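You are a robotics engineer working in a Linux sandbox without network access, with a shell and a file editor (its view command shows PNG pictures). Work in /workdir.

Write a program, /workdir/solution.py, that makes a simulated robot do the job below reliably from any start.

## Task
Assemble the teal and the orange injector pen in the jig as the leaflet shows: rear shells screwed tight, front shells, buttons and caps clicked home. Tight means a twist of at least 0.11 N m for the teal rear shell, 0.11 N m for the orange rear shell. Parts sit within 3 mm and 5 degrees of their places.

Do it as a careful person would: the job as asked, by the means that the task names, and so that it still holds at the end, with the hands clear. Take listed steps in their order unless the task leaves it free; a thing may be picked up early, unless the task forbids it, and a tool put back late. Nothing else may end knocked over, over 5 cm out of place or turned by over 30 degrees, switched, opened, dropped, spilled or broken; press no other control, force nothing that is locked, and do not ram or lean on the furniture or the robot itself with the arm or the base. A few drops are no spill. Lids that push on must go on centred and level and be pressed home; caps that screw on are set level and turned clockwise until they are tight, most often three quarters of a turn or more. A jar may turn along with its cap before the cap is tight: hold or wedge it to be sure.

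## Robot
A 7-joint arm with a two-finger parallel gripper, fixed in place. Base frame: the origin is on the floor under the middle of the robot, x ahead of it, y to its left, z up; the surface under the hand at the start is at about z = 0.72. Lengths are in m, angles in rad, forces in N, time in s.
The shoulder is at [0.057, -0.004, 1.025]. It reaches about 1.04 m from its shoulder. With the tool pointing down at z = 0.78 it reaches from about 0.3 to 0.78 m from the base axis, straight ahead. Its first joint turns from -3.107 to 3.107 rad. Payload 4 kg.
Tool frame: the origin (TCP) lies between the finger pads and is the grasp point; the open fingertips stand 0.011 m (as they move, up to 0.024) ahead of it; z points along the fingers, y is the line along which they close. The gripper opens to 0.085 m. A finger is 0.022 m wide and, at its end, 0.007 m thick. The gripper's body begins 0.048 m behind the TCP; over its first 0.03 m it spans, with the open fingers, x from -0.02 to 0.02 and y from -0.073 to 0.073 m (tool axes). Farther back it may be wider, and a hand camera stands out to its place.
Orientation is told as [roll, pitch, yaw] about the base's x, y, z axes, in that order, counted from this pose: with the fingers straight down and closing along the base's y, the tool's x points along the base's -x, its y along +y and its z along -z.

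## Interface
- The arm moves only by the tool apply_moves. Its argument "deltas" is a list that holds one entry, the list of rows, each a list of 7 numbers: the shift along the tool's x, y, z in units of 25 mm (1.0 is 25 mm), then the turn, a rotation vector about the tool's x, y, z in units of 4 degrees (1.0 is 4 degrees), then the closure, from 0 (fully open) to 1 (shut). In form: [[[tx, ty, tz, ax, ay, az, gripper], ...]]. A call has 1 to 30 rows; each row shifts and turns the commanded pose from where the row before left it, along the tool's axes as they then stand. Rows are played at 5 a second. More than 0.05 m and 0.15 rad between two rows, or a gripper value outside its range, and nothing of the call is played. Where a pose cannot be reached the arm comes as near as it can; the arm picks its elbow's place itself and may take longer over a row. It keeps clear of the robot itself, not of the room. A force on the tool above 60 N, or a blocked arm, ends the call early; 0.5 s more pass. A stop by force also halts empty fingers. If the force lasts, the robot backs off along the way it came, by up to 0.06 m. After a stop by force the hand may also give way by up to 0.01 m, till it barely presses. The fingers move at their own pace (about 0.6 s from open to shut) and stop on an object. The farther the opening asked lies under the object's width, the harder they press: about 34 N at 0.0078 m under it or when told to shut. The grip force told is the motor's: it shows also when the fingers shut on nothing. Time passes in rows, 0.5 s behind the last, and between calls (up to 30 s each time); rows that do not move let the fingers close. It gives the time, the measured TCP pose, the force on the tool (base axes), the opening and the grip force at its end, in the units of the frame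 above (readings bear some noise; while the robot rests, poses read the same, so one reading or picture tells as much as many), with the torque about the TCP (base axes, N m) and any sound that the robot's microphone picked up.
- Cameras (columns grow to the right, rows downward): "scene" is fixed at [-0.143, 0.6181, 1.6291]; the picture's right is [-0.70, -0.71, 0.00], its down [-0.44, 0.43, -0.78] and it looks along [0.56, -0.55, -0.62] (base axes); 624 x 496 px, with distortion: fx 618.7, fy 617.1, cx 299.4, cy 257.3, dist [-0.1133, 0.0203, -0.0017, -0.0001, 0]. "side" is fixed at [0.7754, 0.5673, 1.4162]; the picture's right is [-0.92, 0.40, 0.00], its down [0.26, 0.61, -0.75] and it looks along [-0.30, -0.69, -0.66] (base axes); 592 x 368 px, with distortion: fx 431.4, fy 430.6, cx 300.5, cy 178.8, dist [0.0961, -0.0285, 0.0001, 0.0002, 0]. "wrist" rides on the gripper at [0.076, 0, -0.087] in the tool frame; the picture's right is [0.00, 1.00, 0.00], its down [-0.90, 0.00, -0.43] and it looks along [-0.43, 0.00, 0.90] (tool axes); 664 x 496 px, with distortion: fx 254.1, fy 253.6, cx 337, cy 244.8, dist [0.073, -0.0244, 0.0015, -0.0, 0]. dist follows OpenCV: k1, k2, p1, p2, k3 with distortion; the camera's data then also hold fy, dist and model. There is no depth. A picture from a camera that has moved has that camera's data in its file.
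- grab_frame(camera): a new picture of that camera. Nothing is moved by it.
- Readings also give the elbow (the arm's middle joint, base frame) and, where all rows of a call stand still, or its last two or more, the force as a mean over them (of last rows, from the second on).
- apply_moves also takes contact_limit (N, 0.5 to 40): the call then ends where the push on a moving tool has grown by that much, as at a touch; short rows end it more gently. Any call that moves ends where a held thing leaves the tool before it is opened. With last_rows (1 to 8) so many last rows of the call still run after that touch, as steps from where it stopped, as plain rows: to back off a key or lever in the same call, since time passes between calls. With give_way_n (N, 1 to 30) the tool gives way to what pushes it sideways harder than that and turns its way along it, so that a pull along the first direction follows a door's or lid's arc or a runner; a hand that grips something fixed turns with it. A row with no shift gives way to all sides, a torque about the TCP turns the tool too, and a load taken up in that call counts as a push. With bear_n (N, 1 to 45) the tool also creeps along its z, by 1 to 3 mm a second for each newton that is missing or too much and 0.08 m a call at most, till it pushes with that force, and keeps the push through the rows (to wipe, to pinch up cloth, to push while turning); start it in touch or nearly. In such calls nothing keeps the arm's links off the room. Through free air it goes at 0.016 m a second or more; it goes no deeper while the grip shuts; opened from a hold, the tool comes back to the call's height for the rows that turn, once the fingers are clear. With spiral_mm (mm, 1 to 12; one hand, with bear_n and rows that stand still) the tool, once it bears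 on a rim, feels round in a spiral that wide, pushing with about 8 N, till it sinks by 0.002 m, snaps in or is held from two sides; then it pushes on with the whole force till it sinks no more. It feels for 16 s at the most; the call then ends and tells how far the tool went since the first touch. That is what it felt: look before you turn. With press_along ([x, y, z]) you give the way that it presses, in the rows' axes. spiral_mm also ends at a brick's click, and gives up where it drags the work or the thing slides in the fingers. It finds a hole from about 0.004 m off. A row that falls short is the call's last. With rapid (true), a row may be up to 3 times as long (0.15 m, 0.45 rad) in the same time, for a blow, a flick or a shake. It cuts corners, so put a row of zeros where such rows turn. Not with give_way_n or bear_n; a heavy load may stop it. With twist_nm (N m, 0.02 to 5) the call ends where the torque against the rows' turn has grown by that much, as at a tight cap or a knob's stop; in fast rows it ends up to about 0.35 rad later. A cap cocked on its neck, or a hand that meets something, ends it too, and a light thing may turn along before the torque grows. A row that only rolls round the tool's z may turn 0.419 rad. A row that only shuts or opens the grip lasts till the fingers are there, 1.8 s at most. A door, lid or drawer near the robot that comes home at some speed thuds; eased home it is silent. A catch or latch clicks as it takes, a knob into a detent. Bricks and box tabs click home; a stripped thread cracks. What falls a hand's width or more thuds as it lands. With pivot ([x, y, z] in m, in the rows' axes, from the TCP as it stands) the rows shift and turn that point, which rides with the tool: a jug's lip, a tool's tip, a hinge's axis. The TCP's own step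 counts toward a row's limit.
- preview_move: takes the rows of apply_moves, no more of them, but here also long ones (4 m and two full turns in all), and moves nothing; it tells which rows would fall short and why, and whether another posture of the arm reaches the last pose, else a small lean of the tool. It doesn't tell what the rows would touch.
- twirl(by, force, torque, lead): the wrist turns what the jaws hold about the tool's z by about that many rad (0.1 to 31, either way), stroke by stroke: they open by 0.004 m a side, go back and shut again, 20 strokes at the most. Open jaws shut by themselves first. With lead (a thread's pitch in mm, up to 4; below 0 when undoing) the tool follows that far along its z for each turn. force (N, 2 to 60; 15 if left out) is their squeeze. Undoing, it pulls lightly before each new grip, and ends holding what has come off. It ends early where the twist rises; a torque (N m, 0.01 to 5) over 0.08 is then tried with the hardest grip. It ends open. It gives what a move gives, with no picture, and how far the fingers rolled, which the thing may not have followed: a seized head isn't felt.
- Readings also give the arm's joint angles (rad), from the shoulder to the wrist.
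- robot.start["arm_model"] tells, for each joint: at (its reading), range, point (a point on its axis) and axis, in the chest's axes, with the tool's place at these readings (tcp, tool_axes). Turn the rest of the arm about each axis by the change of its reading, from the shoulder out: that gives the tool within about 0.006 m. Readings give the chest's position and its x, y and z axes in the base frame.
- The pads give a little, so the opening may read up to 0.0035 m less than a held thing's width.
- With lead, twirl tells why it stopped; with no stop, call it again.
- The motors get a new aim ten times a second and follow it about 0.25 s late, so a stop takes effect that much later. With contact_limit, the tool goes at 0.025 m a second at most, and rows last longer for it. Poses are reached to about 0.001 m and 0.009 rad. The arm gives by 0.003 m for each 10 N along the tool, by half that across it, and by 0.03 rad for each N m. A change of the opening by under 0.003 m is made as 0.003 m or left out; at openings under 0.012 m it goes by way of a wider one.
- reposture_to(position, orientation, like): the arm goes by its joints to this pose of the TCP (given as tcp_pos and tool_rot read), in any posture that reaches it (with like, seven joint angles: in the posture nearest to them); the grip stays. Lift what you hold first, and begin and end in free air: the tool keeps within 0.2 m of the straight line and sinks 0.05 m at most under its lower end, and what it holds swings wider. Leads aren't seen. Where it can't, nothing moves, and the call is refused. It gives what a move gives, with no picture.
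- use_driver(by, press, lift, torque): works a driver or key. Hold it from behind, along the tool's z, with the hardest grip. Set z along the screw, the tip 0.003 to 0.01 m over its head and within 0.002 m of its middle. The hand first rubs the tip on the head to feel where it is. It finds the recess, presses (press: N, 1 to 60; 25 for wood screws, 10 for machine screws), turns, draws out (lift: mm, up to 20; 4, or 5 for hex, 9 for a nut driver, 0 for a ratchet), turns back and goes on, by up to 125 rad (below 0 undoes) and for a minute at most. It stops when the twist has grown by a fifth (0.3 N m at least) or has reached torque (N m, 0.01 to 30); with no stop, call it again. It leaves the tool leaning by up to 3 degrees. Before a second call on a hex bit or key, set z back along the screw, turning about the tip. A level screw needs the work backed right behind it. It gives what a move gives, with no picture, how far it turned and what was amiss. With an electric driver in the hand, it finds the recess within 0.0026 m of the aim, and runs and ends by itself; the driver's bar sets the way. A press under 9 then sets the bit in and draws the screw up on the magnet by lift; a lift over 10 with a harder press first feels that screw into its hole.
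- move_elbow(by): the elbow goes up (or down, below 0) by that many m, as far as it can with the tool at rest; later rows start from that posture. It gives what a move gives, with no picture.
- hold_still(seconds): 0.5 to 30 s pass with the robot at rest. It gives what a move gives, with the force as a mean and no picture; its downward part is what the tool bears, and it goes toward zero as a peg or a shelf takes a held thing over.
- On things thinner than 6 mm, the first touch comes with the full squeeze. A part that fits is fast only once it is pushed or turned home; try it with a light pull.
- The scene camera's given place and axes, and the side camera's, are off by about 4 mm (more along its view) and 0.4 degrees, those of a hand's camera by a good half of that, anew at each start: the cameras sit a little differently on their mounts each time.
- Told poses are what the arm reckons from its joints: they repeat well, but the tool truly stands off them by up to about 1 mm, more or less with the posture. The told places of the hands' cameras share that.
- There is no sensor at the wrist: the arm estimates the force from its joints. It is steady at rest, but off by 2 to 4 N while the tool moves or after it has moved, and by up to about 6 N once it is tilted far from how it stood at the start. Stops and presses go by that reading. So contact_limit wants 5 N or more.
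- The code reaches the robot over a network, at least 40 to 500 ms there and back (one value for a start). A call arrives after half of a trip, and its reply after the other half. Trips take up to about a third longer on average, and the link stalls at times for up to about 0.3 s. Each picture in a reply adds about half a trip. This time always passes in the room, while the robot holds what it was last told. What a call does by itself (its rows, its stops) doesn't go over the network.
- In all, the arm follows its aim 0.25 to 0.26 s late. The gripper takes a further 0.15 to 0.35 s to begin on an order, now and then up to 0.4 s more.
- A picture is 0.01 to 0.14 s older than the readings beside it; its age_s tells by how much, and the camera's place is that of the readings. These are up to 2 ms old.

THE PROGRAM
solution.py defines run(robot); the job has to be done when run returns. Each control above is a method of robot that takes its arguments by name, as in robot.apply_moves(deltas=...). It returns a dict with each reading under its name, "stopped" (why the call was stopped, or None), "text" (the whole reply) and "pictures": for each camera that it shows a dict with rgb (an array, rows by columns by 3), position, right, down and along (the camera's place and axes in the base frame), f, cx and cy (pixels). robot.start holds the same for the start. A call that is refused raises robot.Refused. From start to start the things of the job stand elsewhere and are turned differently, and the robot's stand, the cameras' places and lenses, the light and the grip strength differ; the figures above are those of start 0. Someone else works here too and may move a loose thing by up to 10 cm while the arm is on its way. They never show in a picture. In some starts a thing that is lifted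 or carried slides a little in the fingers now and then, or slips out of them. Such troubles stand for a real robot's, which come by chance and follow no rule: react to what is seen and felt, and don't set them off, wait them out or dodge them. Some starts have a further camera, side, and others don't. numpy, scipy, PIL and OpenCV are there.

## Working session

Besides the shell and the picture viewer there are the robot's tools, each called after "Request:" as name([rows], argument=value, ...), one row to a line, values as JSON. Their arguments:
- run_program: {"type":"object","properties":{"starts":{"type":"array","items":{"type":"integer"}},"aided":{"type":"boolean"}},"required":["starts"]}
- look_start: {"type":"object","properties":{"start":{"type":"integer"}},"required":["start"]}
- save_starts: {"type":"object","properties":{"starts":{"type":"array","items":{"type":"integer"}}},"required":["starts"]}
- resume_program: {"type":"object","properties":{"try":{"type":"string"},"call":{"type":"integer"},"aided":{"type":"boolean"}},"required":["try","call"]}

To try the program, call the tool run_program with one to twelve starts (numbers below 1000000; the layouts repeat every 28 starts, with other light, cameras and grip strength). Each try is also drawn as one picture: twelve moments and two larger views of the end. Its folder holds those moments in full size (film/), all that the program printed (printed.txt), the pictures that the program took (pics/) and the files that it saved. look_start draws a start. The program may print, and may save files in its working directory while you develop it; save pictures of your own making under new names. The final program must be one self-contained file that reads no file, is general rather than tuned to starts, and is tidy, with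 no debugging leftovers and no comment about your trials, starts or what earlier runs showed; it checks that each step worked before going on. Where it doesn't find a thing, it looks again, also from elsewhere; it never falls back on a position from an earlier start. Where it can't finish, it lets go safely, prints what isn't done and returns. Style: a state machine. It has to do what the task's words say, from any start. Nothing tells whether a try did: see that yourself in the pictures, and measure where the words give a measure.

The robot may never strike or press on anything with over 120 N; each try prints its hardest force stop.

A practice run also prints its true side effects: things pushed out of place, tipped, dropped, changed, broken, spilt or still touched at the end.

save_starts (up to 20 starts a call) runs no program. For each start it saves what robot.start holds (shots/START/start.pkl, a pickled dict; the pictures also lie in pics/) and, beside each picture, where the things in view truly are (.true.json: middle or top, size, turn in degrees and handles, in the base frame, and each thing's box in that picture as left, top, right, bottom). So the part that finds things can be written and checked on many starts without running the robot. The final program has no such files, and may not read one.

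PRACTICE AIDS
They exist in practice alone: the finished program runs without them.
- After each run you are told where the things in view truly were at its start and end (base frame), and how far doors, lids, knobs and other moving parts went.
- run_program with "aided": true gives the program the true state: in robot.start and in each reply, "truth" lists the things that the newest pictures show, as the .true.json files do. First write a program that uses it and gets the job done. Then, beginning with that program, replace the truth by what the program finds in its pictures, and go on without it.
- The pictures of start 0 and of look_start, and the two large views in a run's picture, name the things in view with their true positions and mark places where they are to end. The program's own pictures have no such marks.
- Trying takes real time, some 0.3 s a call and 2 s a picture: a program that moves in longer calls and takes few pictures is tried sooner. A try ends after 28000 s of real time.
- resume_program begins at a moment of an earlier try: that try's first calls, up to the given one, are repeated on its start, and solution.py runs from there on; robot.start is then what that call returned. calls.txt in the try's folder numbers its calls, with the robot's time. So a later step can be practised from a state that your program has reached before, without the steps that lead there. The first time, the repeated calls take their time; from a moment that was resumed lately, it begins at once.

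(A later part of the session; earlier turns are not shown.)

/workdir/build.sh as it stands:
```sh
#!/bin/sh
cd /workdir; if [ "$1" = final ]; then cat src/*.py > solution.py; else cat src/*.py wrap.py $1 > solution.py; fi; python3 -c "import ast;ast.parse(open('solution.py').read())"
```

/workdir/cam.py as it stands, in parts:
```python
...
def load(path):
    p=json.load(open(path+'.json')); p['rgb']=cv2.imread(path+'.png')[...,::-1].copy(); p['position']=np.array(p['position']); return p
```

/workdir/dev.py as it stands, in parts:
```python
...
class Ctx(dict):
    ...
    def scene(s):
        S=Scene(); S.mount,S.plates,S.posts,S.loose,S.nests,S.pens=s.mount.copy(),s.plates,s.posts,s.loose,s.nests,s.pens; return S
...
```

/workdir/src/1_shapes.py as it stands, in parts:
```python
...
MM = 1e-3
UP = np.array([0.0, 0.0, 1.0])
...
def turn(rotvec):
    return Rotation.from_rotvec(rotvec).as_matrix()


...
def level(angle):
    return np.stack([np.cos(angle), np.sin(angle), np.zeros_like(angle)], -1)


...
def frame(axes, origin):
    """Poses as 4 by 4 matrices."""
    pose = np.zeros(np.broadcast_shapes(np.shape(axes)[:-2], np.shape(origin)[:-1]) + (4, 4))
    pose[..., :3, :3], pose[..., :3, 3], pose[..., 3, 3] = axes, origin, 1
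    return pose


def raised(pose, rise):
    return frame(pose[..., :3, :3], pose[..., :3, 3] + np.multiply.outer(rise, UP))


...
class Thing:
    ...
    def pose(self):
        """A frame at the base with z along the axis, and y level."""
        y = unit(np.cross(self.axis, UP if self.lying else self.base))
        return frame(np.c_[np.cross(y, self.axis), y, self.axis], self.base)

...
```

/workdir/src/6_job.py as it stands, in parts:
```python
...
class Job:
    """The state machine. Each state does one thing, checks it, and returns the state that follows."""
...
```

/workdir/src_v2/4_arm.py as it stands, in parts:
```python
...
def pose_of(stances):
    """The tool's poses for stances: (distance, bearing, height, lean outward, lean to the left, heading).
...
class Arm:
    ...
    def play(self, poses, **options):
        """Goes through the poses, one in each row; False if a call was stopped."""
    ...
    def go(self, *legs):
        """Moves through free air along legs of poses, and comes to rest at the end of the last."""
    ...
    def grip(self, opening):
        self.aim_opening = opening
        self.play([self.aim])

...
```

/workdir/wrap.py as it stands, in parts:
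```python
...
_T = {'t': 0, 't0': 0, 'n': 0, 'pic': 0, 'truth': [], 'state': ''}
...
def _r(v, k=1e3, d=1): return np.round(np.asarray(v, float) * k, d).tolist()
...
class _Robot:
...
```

```bash
cd /workdir && grep -v '^$' runs/022_start20/printed.txt | awk "/choose.*rear shell', 'orange'/{f=1} f{print}" | cut -c1-220 | head -40
```

```text
choose [call 341 t 681.8 cpu 106] ('rear shell', 'orange')
   orange rear shell at [699.0, -112.0, 774.0] ax [0.0, 0.0, 1.0] -> [626.0, 100.0, 804.0] ax [0.0, 0.0, 1.0] tilt 0 base [0.0, 0.0, 74.0] room [12.0, 12.0] drop 0.0 pick [-0.0, 0.0, -0.0] place [-0.0, 0.0, -0.79]
approach [call 341 t 681.8 cpu 107] 
      call 342 t 683.8 rows 1 {} p [624.7, 191.2, 923.1] F [-1.0, 0.9, -0.6] Mz -0.29 w 41.3 ff 0.0  
      call 344 t 691.5 rows 1 {} p [699.1, -111.2, 852.8] F [-0.6, 1.0, -0.5] Mz 0.04 w 41.3 ff 0.0  
   pic 93 recognise orange rear shell 0.64 (0.85, 0.49, 0.8) base [698.3, -112.2, 732.0] true-est [-0.3, 0.2, 1.0] tilt 1 yaw -137.0 
   pic 94 recognise orange rear shell 0.65 (0.88, 0.47, 1.6) base [698.3, -112.3, 732.0] true-est [-0.3, 0.3, 1.0] tilt 1 yaw -137.0 
grasp [call 347 t 693.5 cpu 108] 
      call 348 t 696.5 rows 2 {'contact_limit': 10} p [697.8, -112.1, 805.3] F [-0.7, 1.2, -0.1] Mz 0.14 w 41.3 ff 0.1  
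      call 349 t 698.5 rows 1 {} p [697.9, -112.4, 805.6] F [-1.4, -0.2, 0.4] Mz 0.11 w 28.8 ff 37.2  
carry [call 349 t 698.5 cpu 108] 
line_up [call 350 t 702.0 cpu 108] 
   pic 95 held 0.08/1.7 0.00/8.8 0.00/9.6 now [0.6, 0.0, 0.0] true-est [8.9, -6.6, 4.1] tilt 37 yaw -155.0
   pic 95 pen [627.0, 102.7] true-est [-10.0, 46.3, -25.0] tilt 90 yaw 56.0
   pic 96 held 0.08/1.0 0.01/8.6 -0.00/9.1 now [0.6, 0.0, 0.0] true-est [8.1, -5.4, 4.1] tilt 37 yaw -155.0
   pic 96 pen [627.7, 105.8] true-est [-10.7, 43.2, -25.0] tilt 90 yaw 56.0
insert [call 354 t 706.3 cpu 108] 
      call 355 t 707.6 rows 3 {'contact_limit': 8} p [628.4, 104.9, 953.5] F [-0.1, -0.8, -3.8] Mz -0.01 w 28.8 ff 38.1  stopped in row 1: the force on the tool changed by as much as was asked; the commanded pose now lie
      call 356 t 713.8 rows 8 {'bear_n': 8, 'spiral_mm': 3} p [623.7, 93.4, 925.2] F [0.2, 0.2, -4.4] Mz -0.22 w 28.8 ff 37.6  stopped in row 8: it sank and bears again, or is held from two sides; the commanded pose is n
      call 358 t 716.2 rows 3 {'contact_limit': 8} p [623.4, 92.7, 923.4] F [0.8, 0.4, -5.2] Mz -0.09 w 28.8 ff 37.7  stopped in row 2: the force on the tool changed by as much as was asked; the commanded pose now lies o
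Setback in state insert: the orange rear shell is caught above its place
recover [call 358 t 716.2 cpu 109] 
      call 359 t 717.1 rows 1 {} p [623.7, 93.8, 924.4] F [-0.5, 0.7, -5.1] Mz -0.17 w 28.8 ff 37.5  
carry [call 359 t 717.1 cpu 109] 
line_up [call 360 t 720.4 cpu 109] 
   pic 97 held 0.09/2.8 -0.02/8.1 0.00/9.2 now [0.7, 0.0, -2.7] true-est [10.1, -1.4, 1.4] tilt 36 yaw -128.0
   pic 98 held 0.17/1.2 0.07/1.3 0.43/12.7 now [12.2, 0.0, -3.4] true-est [-0.8, 0.8, -0.0] tilt 6 yaw -139.0
insert [call 364 t 725.3 cpu 109] 
      call 365 t 727.5 rows 2 {'contact_limit': 8} p [694.9, -112.7, 805.7] F [-0.1, 1.1, -3.4] Mz -0.03 w 28.1 ff 35.7  stopped in row 2: the force on the tool changed by as much as was asked; the commanded pose now lie
release [call 365 t 727.5 cpu 109] 
      call 366 t 729.6 rows 1 {} p [695.0, -111.7, 804.7] F [-0.6, 0.6, -0.1] Mz 0.01 w 41.3 ff 0.0  
check [call 367 t 730.9 cpu 109] 
   pic 99 recognise orange rear shell 0.68 (0.87, 0.53, 0.8) base [699.5, -114.3, 732.0] true-est [-0.5, 1.3, 2.0] tilt 1 yaw -142.0 
choose [call 369 t 734.0 cpu 110] ('rear shell', 'orange')
recover [call 369 t 734.0 cpu 110] 
      call 370 t 735.5 rows 1 {} p [634.0, -21.4, 853.2] F [-1.4, 2.8, -1.2] Mz 0.01 w 41.3 ff 0.0  
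begin [call 371 t 740.9 cpu 110] 
      call 372 t 743.3 rows 0 reposture_to p [499.9, -15.9, 1029.8] F [-1.5, 1.0, -1.9] Mz -0.19 w 41.3 ff 0.0  
      call 373 t 745.0 rows 1 {} p [499.9, -16.0, 1029.7] F [-1.4, 1.3, -1.7] Mz -0.18 w 85.2 ff 0.2  
survey [call 373 t 745.0 cpu 110] 
```

```bash
cd /workdir && python3 - <<'E'
import json,glob
f=sorted(glob.glob('shots/20/pics/*scene.true.json'))[0]
d=json.load(open(f))
for t in (d if isinstance(d,list) else d['things']): print({k:v for k,v in t.items() if k not in('box',)})
E
cat > exp6.py <<'E'

def _show(arm, tag):
    T = arm.robot.r.grab_frame(camera='scene')['truth']
    print(tag, 'z', _r(arm.pose[2, 3]), 'F', arm.force.tolist(), [(t['name'], t['centre'], t.get('tilt'), t.get('yaw')) for t in T if t['name'] in ('orange rear shell',) or 'tray' in t['name']])
def run(robot):
    j = Job(_Robot(robot)); _T['job'] = j; arm = j.arm; arm.aim_opening = 0.0201; j.todo = [('rear shell', 'orange')]
    arm.play([arm.aim] * 3); _show(arm, 'rest')
    p0 = arm.aim
    for k in range(1, 14):
        poses = [raised(p0, (k - 1 + s) * 2 * MM) @ frame(turn(UP * 0.3 * np.sin(2 * np.pi * s)), np.zeros(3)) for s in np.linspace(0, 1, 9)[1:]]
        arm.play(poses + poses[-1:] * 2); _show(arm, f'cycle {k}')
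    print('\n' * 3000)
E
./build.sh exp6.py
```

```text
{'name': 'teal nose cap', 'centre': [0.544, 0.343, 0.748], 'size': [0.029, 0.029, 0.032], 'yaw': -89.0, 'tilt': 0, 'foot_top_z': [0.732, 0.764]}
{'name': 'teal labelled syringe', 'centre': [0.783, 0.423, 0.761], 'size': [0.021, 0.021, 0.082], 'yaw': -56.0, 'tilt': 0, 'foot_top_z': [0.72, 0.802]}
{'name': 'plunger rod', 'centre': [0.626, 0.131, 0.761], 'size': [0.018, 0.018, 0.058], 'yaw': -137.0, 'tilt': 0, 'foot_top_z': [0.732, 0.79]}
{'name': 'drive spring', 'centre': [0.716, 0.185, 0.737], 'size': [0.016, 0.015, 0.034], 'yaw': -102.0, 'tilt': 0, 'foot_top_z': [0.72, 0.754]}
{'name': 'orange nose cap', 'centre': [0.542, -0.075, 0.748], 'size': [0.029, 0.029, 0.032], 'yaw': -55.0, 'tilt': 0, 'foot_top_z': [0.732, 0.764]}
{'name': 'orange labelled syringe', 'centre': [0.515, 0.199, 0.761], 'size': [0.021, 0.021, 0.082], 'yaw': -113.0, 'tilt': 0, 'foot_top_z': [0.72, 0.802]}
{'name': 'plunger rod', 'centre': [0.685, 0.005, 0.749], 'size': [0.018, 0.018, 0.058], 'yaw': 99.0, 'tilt': 0, 'foot_top_z': [0.72, 0.778]}
{'name': 'drive spring', 'centre': [0.65, 0.208, 0.749], 'size': [0.016, 0.015, 0.034], 'yaw': 7.0, 'tilt': 0, 'foot_top_z': [0.732, 0.766]}
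{'name': 'teal front shell', 'centre': [0.604, 0.464, 0.767], 'size': [0.029, 0.029, 0.07], 'yaw': -89.0, 'tilt': 0, 'foot_top_z': [0.732, 0.802]}
{'name': 'teal rear shell', 'centre': [0.666, 0.465, 0.774], 'size': [0.029, 0.029, 0.084], 'yaw': -89.0, 'tilt': 0, 'foot_top_z': [0.732, 0.816]}
{'name': 'teal trigger button', 'centre': [0.558, 0.454, 0.74], 'size': [0.021, 0.021, 0.016], 'yaw': 153.0, 'tilt': 0, 'foot_top_z': [0.732, 0.748]}
{'name': 'teal safety cap', 'centre': [0.606, 0.344, 0.743], 'size': [0.029, 0.029, 0.022], 'yaw': -89.0, 'tilt': 0, 'foot_top_z': [0.732, 0.754]}
{'name': 'orange front shell', 'centre': [0.662, -0.137, 0.767], 'size': [0.029, 0.029, 0.07], 'yaw': -55.0, 'tilt': 0, 'foot_top_z': [0.732, 0.802]}
{'name': 'orange rear shell', 'centre': [0.699, -0.112, 0.775], 'size': [0.029, 0.029, 0.084], 'yaw': -136.0, 'tilt': 0, 'foot_top_z': [0.733, 0.818]}
{'name': 'orange trigger button', 'centre': [0.611, -0.173, 0.74], 'size': [0.021, 0.021, 0.016], 'yaw': -55.0, 'tilt': 0, 'foot_top_z': [0.732, 0.748]}
{'name': 'orange safety cap', 'centre': [0.592, -0.039, 0.743], 'size': [0.029, 0.029, 0.022], 'yaw': -55.0, 'tilt': 0, 'foot_top_z': [0.732, 0.754]}
```

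Request:
resume_program(try="runs/022_start20", call=349, aided=true)

```text
start 20: the program ran to its end; ended at 734 s after 28 calls; force stops 0; side effects: none; picture: runs/023_start20/film.png
truly, at the start (base frame, m): teal nose cap middle [0.544, 0.343, 0.748], turned -89.0 degrees; teal labelled syringe middle [0.783, 0.423, 0.761], turned -56.0 degrees; plunger rod middle [0.626, 0.131, 0.761], turned -137.0 degrees; drive spring middle [0.716, 0.185, 0.737], turned -102.0 degrees; orange nose cap middle [0.542, -0.075, 0.748], turned -55.0 degrees; orange labelled syringe middle [0.515, 0.199, 0.761], turned -113.0 degrees; plunger rod middle [0.685, 0.005, 0.749], turned 99.0 degrees; drive spring middle [0.65, 0.208, 0.749], turned 7.0 degrees; teal front shell middle [0.604, 0.464, 0.767], turned -89.0 degrees; teal rear shell middle [0.666, 0.465, 0.774], turned -89.0 degrees; teal trigger button middle [0.558, 0.454, 0.74], turned 153.0 degrees; teal safety cap middle [0.606, 0.344, 0.743], turned -89.0 degrees; orange front shell middle [0.662, -0.137, 0.767], turned -55.0 degrees; orange rear shell middle [0.699, -0.112, 0.775], turned -136.0 degrees; orange trigger button middle [0.611, -0.173, 0.74], turned -55.0 degrees; orange safety cap middle [0.592, -0.039, 0.743], turned -55.0 degrees
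truly, at the end (base frame, m): teal nose cap middle [0.625, 0.19, 0.748], turned -146.0 degrees; teal labelled syringe middle [0.625, 0.191, 0.78], turned -63.0 degrees; plunger rod middle [0.625, 0.1, 0.832], turned -139.0 degrees; drive spring middle [0.626, 0.19, 0.853], turned 129.0 degrees; orange nose cap middle [0.625, 0.1, 0.748], turned -37.0 degrees; orange labelled syringe middle [0.625, 0.101, 0.78], turned -125.0 degrees; plunger rod middle [0.625, 0.191, 0.832], turned -15.0 degrees; drive spring middle [0.626, 0.101, 0.853], turned 29.0 degrees; teal front shell middle [0.625, 0.19, 0.771], turned -152.0 degrees; teal rear shell middle [0.625, 0.19, 0.84], turned -119.0 degrees; teal trigger button middle [0.558, 0.454, 0.74], turned 153.0 degrees; teal safety cap middle [0.606, 0.344, 0.743], turned -89.0 degrees; orange front shell middle [0.625, 0.1, 0.771], turned -65.0 degrees; orange rear shell middle [0.698, -0.112, 0.775], turned -137.0 degrees; orange trigger button middle [0.611, -0.173, 0.74], turned -55.0 degrees; orange safety cap middle [0.592, -0.039, 0.743], turned -55.0 degrees
```

```bash
cd /workdir && grep -v '^$' runs/023_start20/printed.txt | cut -c1-260; ls runs/023_start20/pics | tail -3
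```

```text
rest z 853.1 F [-0.4, 0.8, -0.6] [('orange rear shell', [0.698, -0.112, 0.775], 1, -137.0)]
cycle 1 z 854.6 F [0.2, 0.7, 0.0] [('orange rear shell', [0.698, -0.112, 0.775], 1, -137.0)]
cycle 2 z 856.5 F [-0.6, 0.6, 0.2] [('orange rear shell', [0.698, -0.112, 0.775], 1, -137.0)]
cycle 3 z 857.9 F [0.0, 0.2, -1.7] [('orange rear shell', [0.698, -0.112, 0.775], 1, -137.0)]
cycle 4 z 859.8 F [-2.4, 1.5, -0.5] [('orange rear shell', [0.698, -0.112, 0.775], 1, -137.0)]
cycle 5 z 861.8 F [-0.7, 1.6, -0.6] [('orange rear shell', [0.698, -0.112, 0.775], 1, -137.0)]
cycle 6 z 863.3 F [1.0, 1.5, -0.8] [('orange rear shell', [0.698, -0.112, 0.775], 1, -137.0)]
cycle 7 z 864.8 F [-0.5, 0.0, 0.2] [('orange rear shell', [0.698, -0.112, 0.775], 1, -137.0)]
cycle 8 z 866.2 F [-0.6, -0.4, -0.4] [('orange rear shell', [0.698, -0.112, 0.775], 1, -137.0)]
cycle 9 z 867.6 F [-0.7, 0.9, -1.0] [('orange rear shell', [0.698, -0.112, 0.775], 1, -137.0)]
cycle 10 z 869.2 F [-0.8, 0.7, -0.7] [('orange rear shell', [0.698, -0.112, 0.775], 1, -137.0)]
cycle 11 z 870.9 F [-0.4, 0.9, -2.1] [('orange rear shell', [0.698, -0.112, 0.775], 1, -137.0)]
cycle 12 z 872.2 F [-1.0, 0.4, -0.3] [('orange rear shell', [0.698, -0.112, 0.775], 1, -137.0)]
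cycle 13 z 874.1 F [-0.1, 2.0, -1.2] [('orange rear shell', [0.698, -0.112, 0.775], 1, -137.0)]
418_scene.png
420_scene.json
420_scene.png
```

```bash
cd /workdir && sed -n 345,362p runs/022_start20/calls.txt | cut -c1-200
```

```text
345 680.5 s apply_moves
346 681.8 s apply_moves
347 683.8 s apply_moves
348 690.6 s apply_moves
349 691.5 s apply_moves
350 691.7 s grab_frame
351 693.5 s apply_moves
352 693.7 s grab_frame
353 696.5 s apply_moves
354 698.5 s apply_moves
355 702.0 s apply_moves
356 702.2 s grab_frame
357 704.2 s apply_moves
358 704.4 s grab_frame
359 706.3 s apply_moves
360 707.6 s apply_moves
361 713.8 s apply_moves
362 714.9 s apply_moves
```

Request:
resume_program(try="runs/022_start20", call=354, aided=true)

```text
start 20: the program ran to its end; ended at 740 s after 28 calls; force stops 0; side effects: orange rear is still touched; picture: runs/024_start20/film.png
truly, at the start (base frame, m): teal nose cap middle [0.544, 0.343, 0.748], turned -89.0 degrees; teal labelled syringe middle [0.783, 0.423, 0.761], turned -56.0 degrees; plunger rod middle [0.626, 0.131, 0.761], turned -137.0 degrees; drive spring middle [0.716, 0.185, 0.737], turned -102.0 degrees; orange nose cap middle [0.542, -0.075, 0.748], turned -55.0 degrees; orange labelled syringe middle [0.515, 0.199, 0.761], turned -113.0 degrees; plunger rod middle [0.685, 0.005, 0.749], turned 99.0 degrees; drive spring middle [0.65, 0.208, 0.749], turned 7.0 degrees; teal front shell middle [0.604, 0.464, 0.767], turned -89.0 degrees; teal rear shell middle [0.666, 0.465, 0.774], turned -89.0 degrees; teal trigger button middle [0.558, 0.454, 0.74], turned 153.0 degrees; teal safety cap middle [0.606, 0.344, 0.743], turned -89.0 degrees; orange front shell middle [0.662,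 -0.137, 0.767], turned -55.0 degrees; orange rear shell middle [0.699, -0.112, 0.775], turned -136.0 degrees; orange trigger button middle [0.611, -0.173, 0.74], turned -55.0 degrees; orange safety cap middle [0.592, -0.039, 0.743], turned -55.0 degrees
truly, at the end (base frame, m): teal nose cap middle [0.625, 0.19, 0.748], turned -146.0 degrees; plunger rod middle [0.625, 0.1, 0.832], turned -139.0 degrees; orange nose cap middle [0.625, 0.1, 0.748], turned -37.0 degrees; orange labelled syringe middle [0.625, 0.101, 0.78], turned -125.0 degrees; drive spring middle [0.626, 0.101, 0.853], turned 29.0 degrees; teal front shell middle [0.625, 0.19, 0.771], turned -152.0 degrees; teal rear shell middle [0.625, 0.19, 0.84], turned -119.0 degrees; teal trigger button middle [0.558, 0.454, 0.74], turned 153.0 degrees; teal safety cap middle [0.606, 0.344, 0.743], turned -89.0 degrees; orange front shell middle [0.625, 0.1, 0.771], turned -65.0 degrees; orange rear shell middle [0.696, -0.111, 0.794], turned -113.0 degrees; orange trigger button middle [0.644, -0.203, 0.755], turned -31.0 degrees; orange safety cap middle [0.572, -0.087, 0.748], turned -31.0 degrees; orange pen parts rack middle [0.624, -0.119, 0.755], turned -31.0 degrees; red labelled syringe middle [0.612, -0.294, 0.769], turned -90.0 degrees; white labelled syringe middle [0.567, -0.294, 0.769], turned -90.0 degrees
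```

```bash
cd /workdir && grep -v '^$' runs/024_start20/printed.txt | cut -c1-260; ls runs/024_start20/film | tail -3
```

```text
rest z 805.7 F [-1.2, -0.2, 0.5] [('orange rear shell', [0.698, -0.112, 0.775], 1, -137.0)]
cycle 1 z 806.2 F [-2.5, 1.2, -1.0] [('orange rear shell', [0.695, -0.111, 0.776], 0, -124.0)]
cycle 2 z 807.7 F [-1.3, 1.7, -6.0] [('orange rear shell', [0.694, -0.111, 0.777], 0, -114.0)]
cycle 3 z 809.7 F [-0.5, 0.5, -5.7] [('orange rear shell', [0.695, -0.111, 0.779], 1, -114.0)]
cycle 4 z 810.5 F [-0.7, -0.5, -4.9] [('orange rear shell', [0.695, -0.111, 0.78], 1, -114.0)]
cycle 5 z 812.9 F [-0.5, -0.5, -3.9] [('orange rear shell', [0.695, -0.111, 0.782], 2, -113.0)]
cycle 6 z 813.5 F [-1.5, -0.9, -4.8] [('orange rear shell', [0.695, -0.111, 0.783], 2, -113.0)]
cycle 7 z 815.5 F [-1.1, -0.6, -5.1] [('orange rear shell', [0.695, -0.112, 0.785], 2, -113.0)]
cycle 8 z 817.4 F [0.2, 0.2, -5.4] [('orange rear shell', [0.695, -0.111, 0.787], 3, -114.0)]
cycle 9 z 818.9 F [-0.2, 1.2, -7.4] [('orange rear shell', [0.695, -0.111, 0.788], 3, -114.0)]
cycle 10 z 820.3 F [-0.7, 1.4, -5.5] [('orange rear shell', [0.695, -0.111, 0.79], 4, -113.0)]
cycle 11 z 822.4 F [-1.1, 2.1, -5.3] [('orange rear shell', [0.695, -0.111, 0.791], 4, -113.0)]
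cycle 12 z 823.6 F [-0.5, 2.1, -5.6] [('orange rear shell', [0.696, -0.111, 0.793], 5, -113.0)]
cycle 13 z 825.2 F [0.4, 0.2, -7.3] [('orange rear shell', [0.696, -0.111, 0.794], 5, -113.0)]
09_734s.png
10_740s.png
11_740s.png
```

View /workdir/runs/024_start20/film.png

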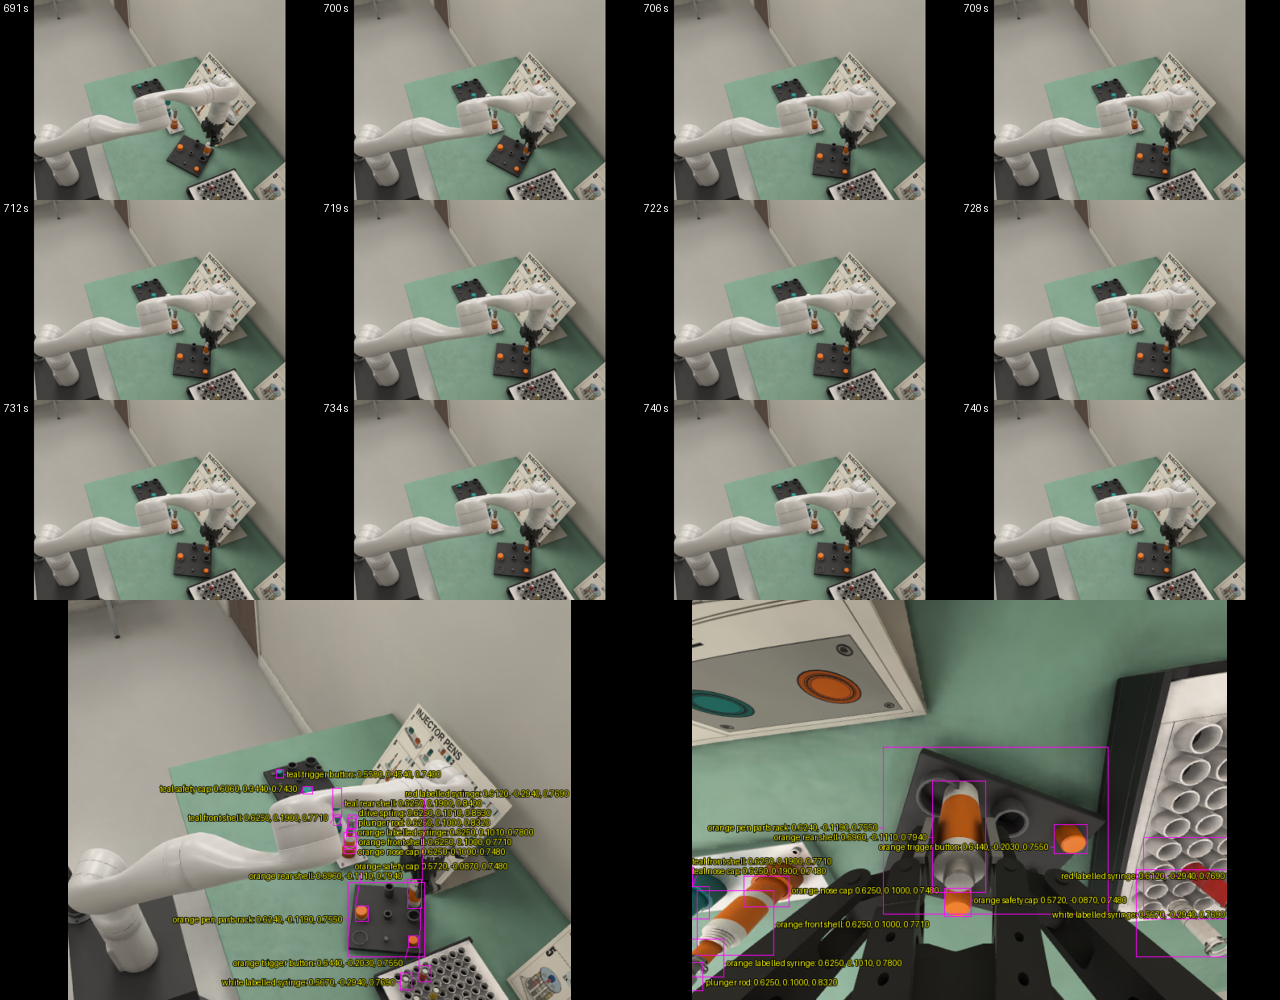

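```bash
cd /workdir && cat > exp6.py <<'E'

def _show(arm, tag):
    T = arm.robot.r.grab_frame(camera='scene')['truth']
    print(tag, 'p', _r(arm.pose[:3, 3]), 'F', arm.force.tolist(), 'w', arm.opening, [(t['name'][7:12], t['centre'], t.get('tilt'), t.get('yaw')) for t in T if t['name'] in ('orange rear shell', 'orange trigger button', 'orange safety cap') or 'rack' in t['name']])
def run(robot):
    j = Job(_Robot(robot)); _T['job'] = j; arm = j.arm; arm.aim_opening = 0.0201; j.todo = [('rear shell', 'orange')]
    arm.grip(0.041)
    c = np.array([0.6983, -0.1123, 0.732]); away = -level(np.radians(36.0))
    p0 = pose_of((np.hypot(*c[:2]), np.arctan2(c[1], c[0]), 0.800, 0, 0, np.radians(-45)))
    print('y axis', p0[:3, 1], 'away', away)
    arm.go(p0); arm.grip(0.0201); _show(arm, 'rest')
    rim = c + 14.55 * MM * away
    def at(a):
        R = turn(np.cross(UP, away) * a)
        return frame(R, rim - R @ rim) @ p0
    for a in np.radians(np.arange(4, 37, 4)):
        arm.play([at(a - 0.035), at(a), at(a), at(a)]); _show(arm, f'tilt {np.degrees(a):.0f}')
    for k in range(1, 4):
        arm.play([raised(at(a), 0.005 * k)] * 3); _show(arm, f'lift {k}')
    print('\n' * 3000)
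E
./build.sh exp6.py
```

```text
(no output)
```

Request:
resume_program(try="runs/022_start20", call=354, aided=true)

```text
start 20: the program ran to its end; ended at 727 s after 28 calls; force stops 0; side effects: orange rear is still touched; picture: runs/025_start20/film.png
truly, at the start (base frame, m): teal nose cap middle [0.544, 0.343, 0.748], turned -89.0 degrees; teal labelled syringe middle [0.783, 0.423, 0.761], turned -56.0 degrees; plunger rod middle [0.626, 0.131, 0.761], turned -137.0 degrees; drive spring middle [0.716, 0.185, 0.737], turned -102.0 degrees; orange nose cap middle [0.542, -0.075, 0.748], turned -55.0 degrees; orange labelled syringe middle [0.515, 0.199, 0.761], turned -113.0 degrees; plunger rod middle [0.685, 0.005, 0.749], turned 99.0 degrees; drive spring middle [0.65, 0.208, 0.749], turned 7.0 degrees; teal front shell middle [0.604, 0.464, 0.767], turned -89.0 degrees; teal rear shell middle [0.666, 0.465, 0.774], turned -89.0 degrees; teal trigger button middle [0.558, 0.454, 0.74], turned 153.0 degrees; teal safety cap middle [0.606, 0.344, 0.743], turned -89.0 degrees; orange front shell middle [0.662, -0.137, 0.767], turned -55.0 degrees; orange rear shell middle [0.699, -0.112, 0.775], turned -136.0 degrees; orange trigger button middle [0.611, -0.173, 0.74], turned -55.0 degrees; orange safety cap middle [0.592, -0.039, 0.743], turned -55.0 degrees
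truly, at the end (base frame, m): teal nose cap middle [0.625, 0.19, 0.748], turned -146.0 degrees; plunger rod middle [0.625, 0.1, 0.832], turned -139.0 degrees; orange nose cap middle [0.625, 0.1, 0.748], turned -37.0 degrees; orange labelled syringe middle [0.625, 0.101, 0.78], turned -125.0 degrees; drive spring middle [0.626, 0.101, 0.853], turned 29.0 degrees; teal front shell middle [0.625, 0.19, 0.771], turned -152.0 degrees; teal rear shell middle [0.625, 0.19, 0.84], turned -119.0 degrees; teal trigger button middle [0.558, 0.454, 0.74], turned 153.0 degrees; teal safety cap middle [0.606, 0.344, 0.743], turned -89.0 degrees; orange front shell middle [0.625, 0.1, 0.771], turned -65.0 degrees; orange rear shell middle [0.674, -0.131, 0.805], turned -139.0 degrees; orange trigger button middle [0.596, -0.182, 0.745], turned -56.0 degrees; orange safety cap middle [0.577, -0.05, 0.764], turned -55.0 degrees; orange pen parts rack middle [0.611, -0.099, 0.765], turned -56.0 degrees; red labelled syringe middle [0.611, -0.294, 0.769], turned -90.0 degrees; white labelled syringe middle [0.566, -0.294, 0.769], turned -90.0 degrees
```

```bash
cd /workdir && grep -v '^$' runs/025_start20/printed.txt | cut -c1-260
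```

```text
      call 1 t 699.9 rows 1 {} p [697.8, -112.3, 805.7] F [-1.2, -0.1, 0.4] Mz 0.11 w 41.5 ff 0.0  
y axis [-0.81041024 -0.58586282  0.        ] away [-0.80901699 -0.58778525 -0.        ]
      call 3 t 704.5 rows 1 {} p [698.9, -112.5, 800.4] F [-0.2, 0.0, -1.5] Mz -0.07 w 28.8 ff 37.3  
rest p [698.9, -112.5, 800.4] F [-0.2, 0.0, -1.5] w 0.0288 [('rear ', [0.699, -0.112, 0.775], 1, -137.0), ('trigg', [0.611, -0.173, 0.74], 0, -55.0), ('safet', [0.592, -0.039, 0.743], 0, -55.0), ('pen p', [0.627, -0.088, 0.744], 0, -55.0)]
tilt 4 p [696.2, -114.2, 804.1] F [3.6, 0.9, 2.6] w 0.0288 [('rear ', [0.697, -0.113, 0.779], 3, -137.0), ('trigg', [0.611, -0.173, 0.741], 2, -55.0), ('safet', [0.592, -0.039, 0.746], 2, -55.0), ('pen p', [0.626, -0.088, 0.747], 2, -55.0)]
tilt 8 p [693.3, -116.7, 808.3] F [3.4, 1.7, 5.7] w 0.0293 [('rear ', [0.695, -0.115, 0.784], 5, -137.0), ('trigg', [0.61, -0.173, 0.742], 4, -55.0), ('safet', [0.591, -0.04, 0.749], 4, -55.0), ('pen p', [0.625, -0.089, 0.75], 4, -55.0)]
tilt 12 p [690.8, -118.7, 811.3] F [6.3, 2.3, 10.3] w 0.0305 [('rear ', [0.693, -0.116, 0.787], 7, -137.0), ('trigg', [0.609, -0.174, 0.742], 5, -54.0), ('safet', [0.59, -0.04, 0.751], 5, -54.0), ('pen p', [0.625, -0.089, 0.752], 5, -54.0)]
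tilt 16 p [688.5, -120.4, 813.4] F [7.8, 4.2, 11.5] w 0.0317 [('rear ', [0.692, -0.117, 0.79], 9, -137.0), ('trigg', [0.609, -0.174, 0.743], 7, -54.0), ('safet', [0.589, -0.041, 0.753], 7, -54.0), ('pen p', [0.624, -0.09, 0.754], 7, -54.0)]
tilt 20 p [686.6, -122.2, 814.7] F [9.2, 5.0, 14.4] w 0.0331 [('rear ', [0.69, -0.118, 0.793], 10, -137.0), ('trigg', [0.608, -0.175, 0.743], 8, -55.0), ('safet', [0.588, -0.042, 0.755], 8, -55.0), ('pen p', [0.623, -0.09, 0.756], 8, -55.0)]
tilt 24 p [684.3, -124.0, 816.6] F [9.9, 7.9, 18.8] w 0.0353 [('rear ', [0.688, -0.12, 0.796], 11, -137.0), ('trigg', [0.607, -0.175, 0.744], 10, -55.0), ('safet', [0.587, -0.042, 0.757], 10, -55.0), ('pen p', [0.622, -0.091, 0.758], 10, -55.0)]
tilt 28 p [682.2, -126.0, 818.0] F [12.7, 7.2, 19.8] w 0.0372 [('rear ', [0.687, -0.121, 0.799], 13, -138.0), ('trigg', [0.607, -0.176, 0.744], 11, -55.0), ('safet', [0.587, -0.043, 0.759], 11, -55.0), ('pen p', [0.621, -0.092, 0.76], 11, -55.0)]
tilt 32 p [680.3, -127.7, 818.5] F [15.0, 9.2, 21.9] w 0.0391 [('rear ', [0.685, -0.123, 0.8], 14, -138.0), ('trigg', [0.606, -0.176, 0.745], 12, -55.0), ('safet', [0.586, -0.044, 0.761], 12, -55.0), ('pen p', [0.62, -0.093, 0.762], 12, -55.0)]
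tilt 36 p [678.6, -129.4, 819.3] F [16.8, 9.8, 26.0] w 0.0413 [('rear ', [0.683, -0.124, 0.803], 15, -138.0), ('trigg', [0.605, -0.177, 0.745], 13, -55.0), ('safet', [0.585, -0.044, 0.762], 13, -55.0), ('pen p', [0.619, -0.094, 0.763], 13, -55.0)]
lift 1 p [672.6, -133.9, 817.4] F [10.0, 5.4, 18.2] w 0.0413 [('rear ', [0.677, -0.129, 0.801], 14, -139.0), ('trigg', [0.597, -0.182, 0.745], 12, -55.0), ('safet', [0.579, -0.049, 0.761], 12, -55.0), ('pen p', [0.612, -0.098, 0.762], 12, -55.0)]
lift 2 p [671.7, -134.7, 818.6] F [9.0, 3.9, 13.7] w 0.0413 [('rear ', [0.676, -0.13, 0.802], 15, -139.0), ('trigg', [0.597, -0.182, 0.745], 13, -56.0), ('safet', [0.578, -0.049, 0.762], 13, -55.0), ('pen p', [0.612, -0.098, 0.763], 13, -55.0)]
lift 3 p [669.6, -135.9, 821.2] F [5.9, 3.2, 11.5] w 0.0415 [('rear ', [0.674, -0.131, 0.805], 16, -139.0), ('trigg', [0.596, -0.182, 0.745], 14, -56.0), ('safet', [0.577, -0.05, 0.764], 14, -55.0), ('pen p', [0.611, -0.099, 0.765], 14, -56.0)]
```

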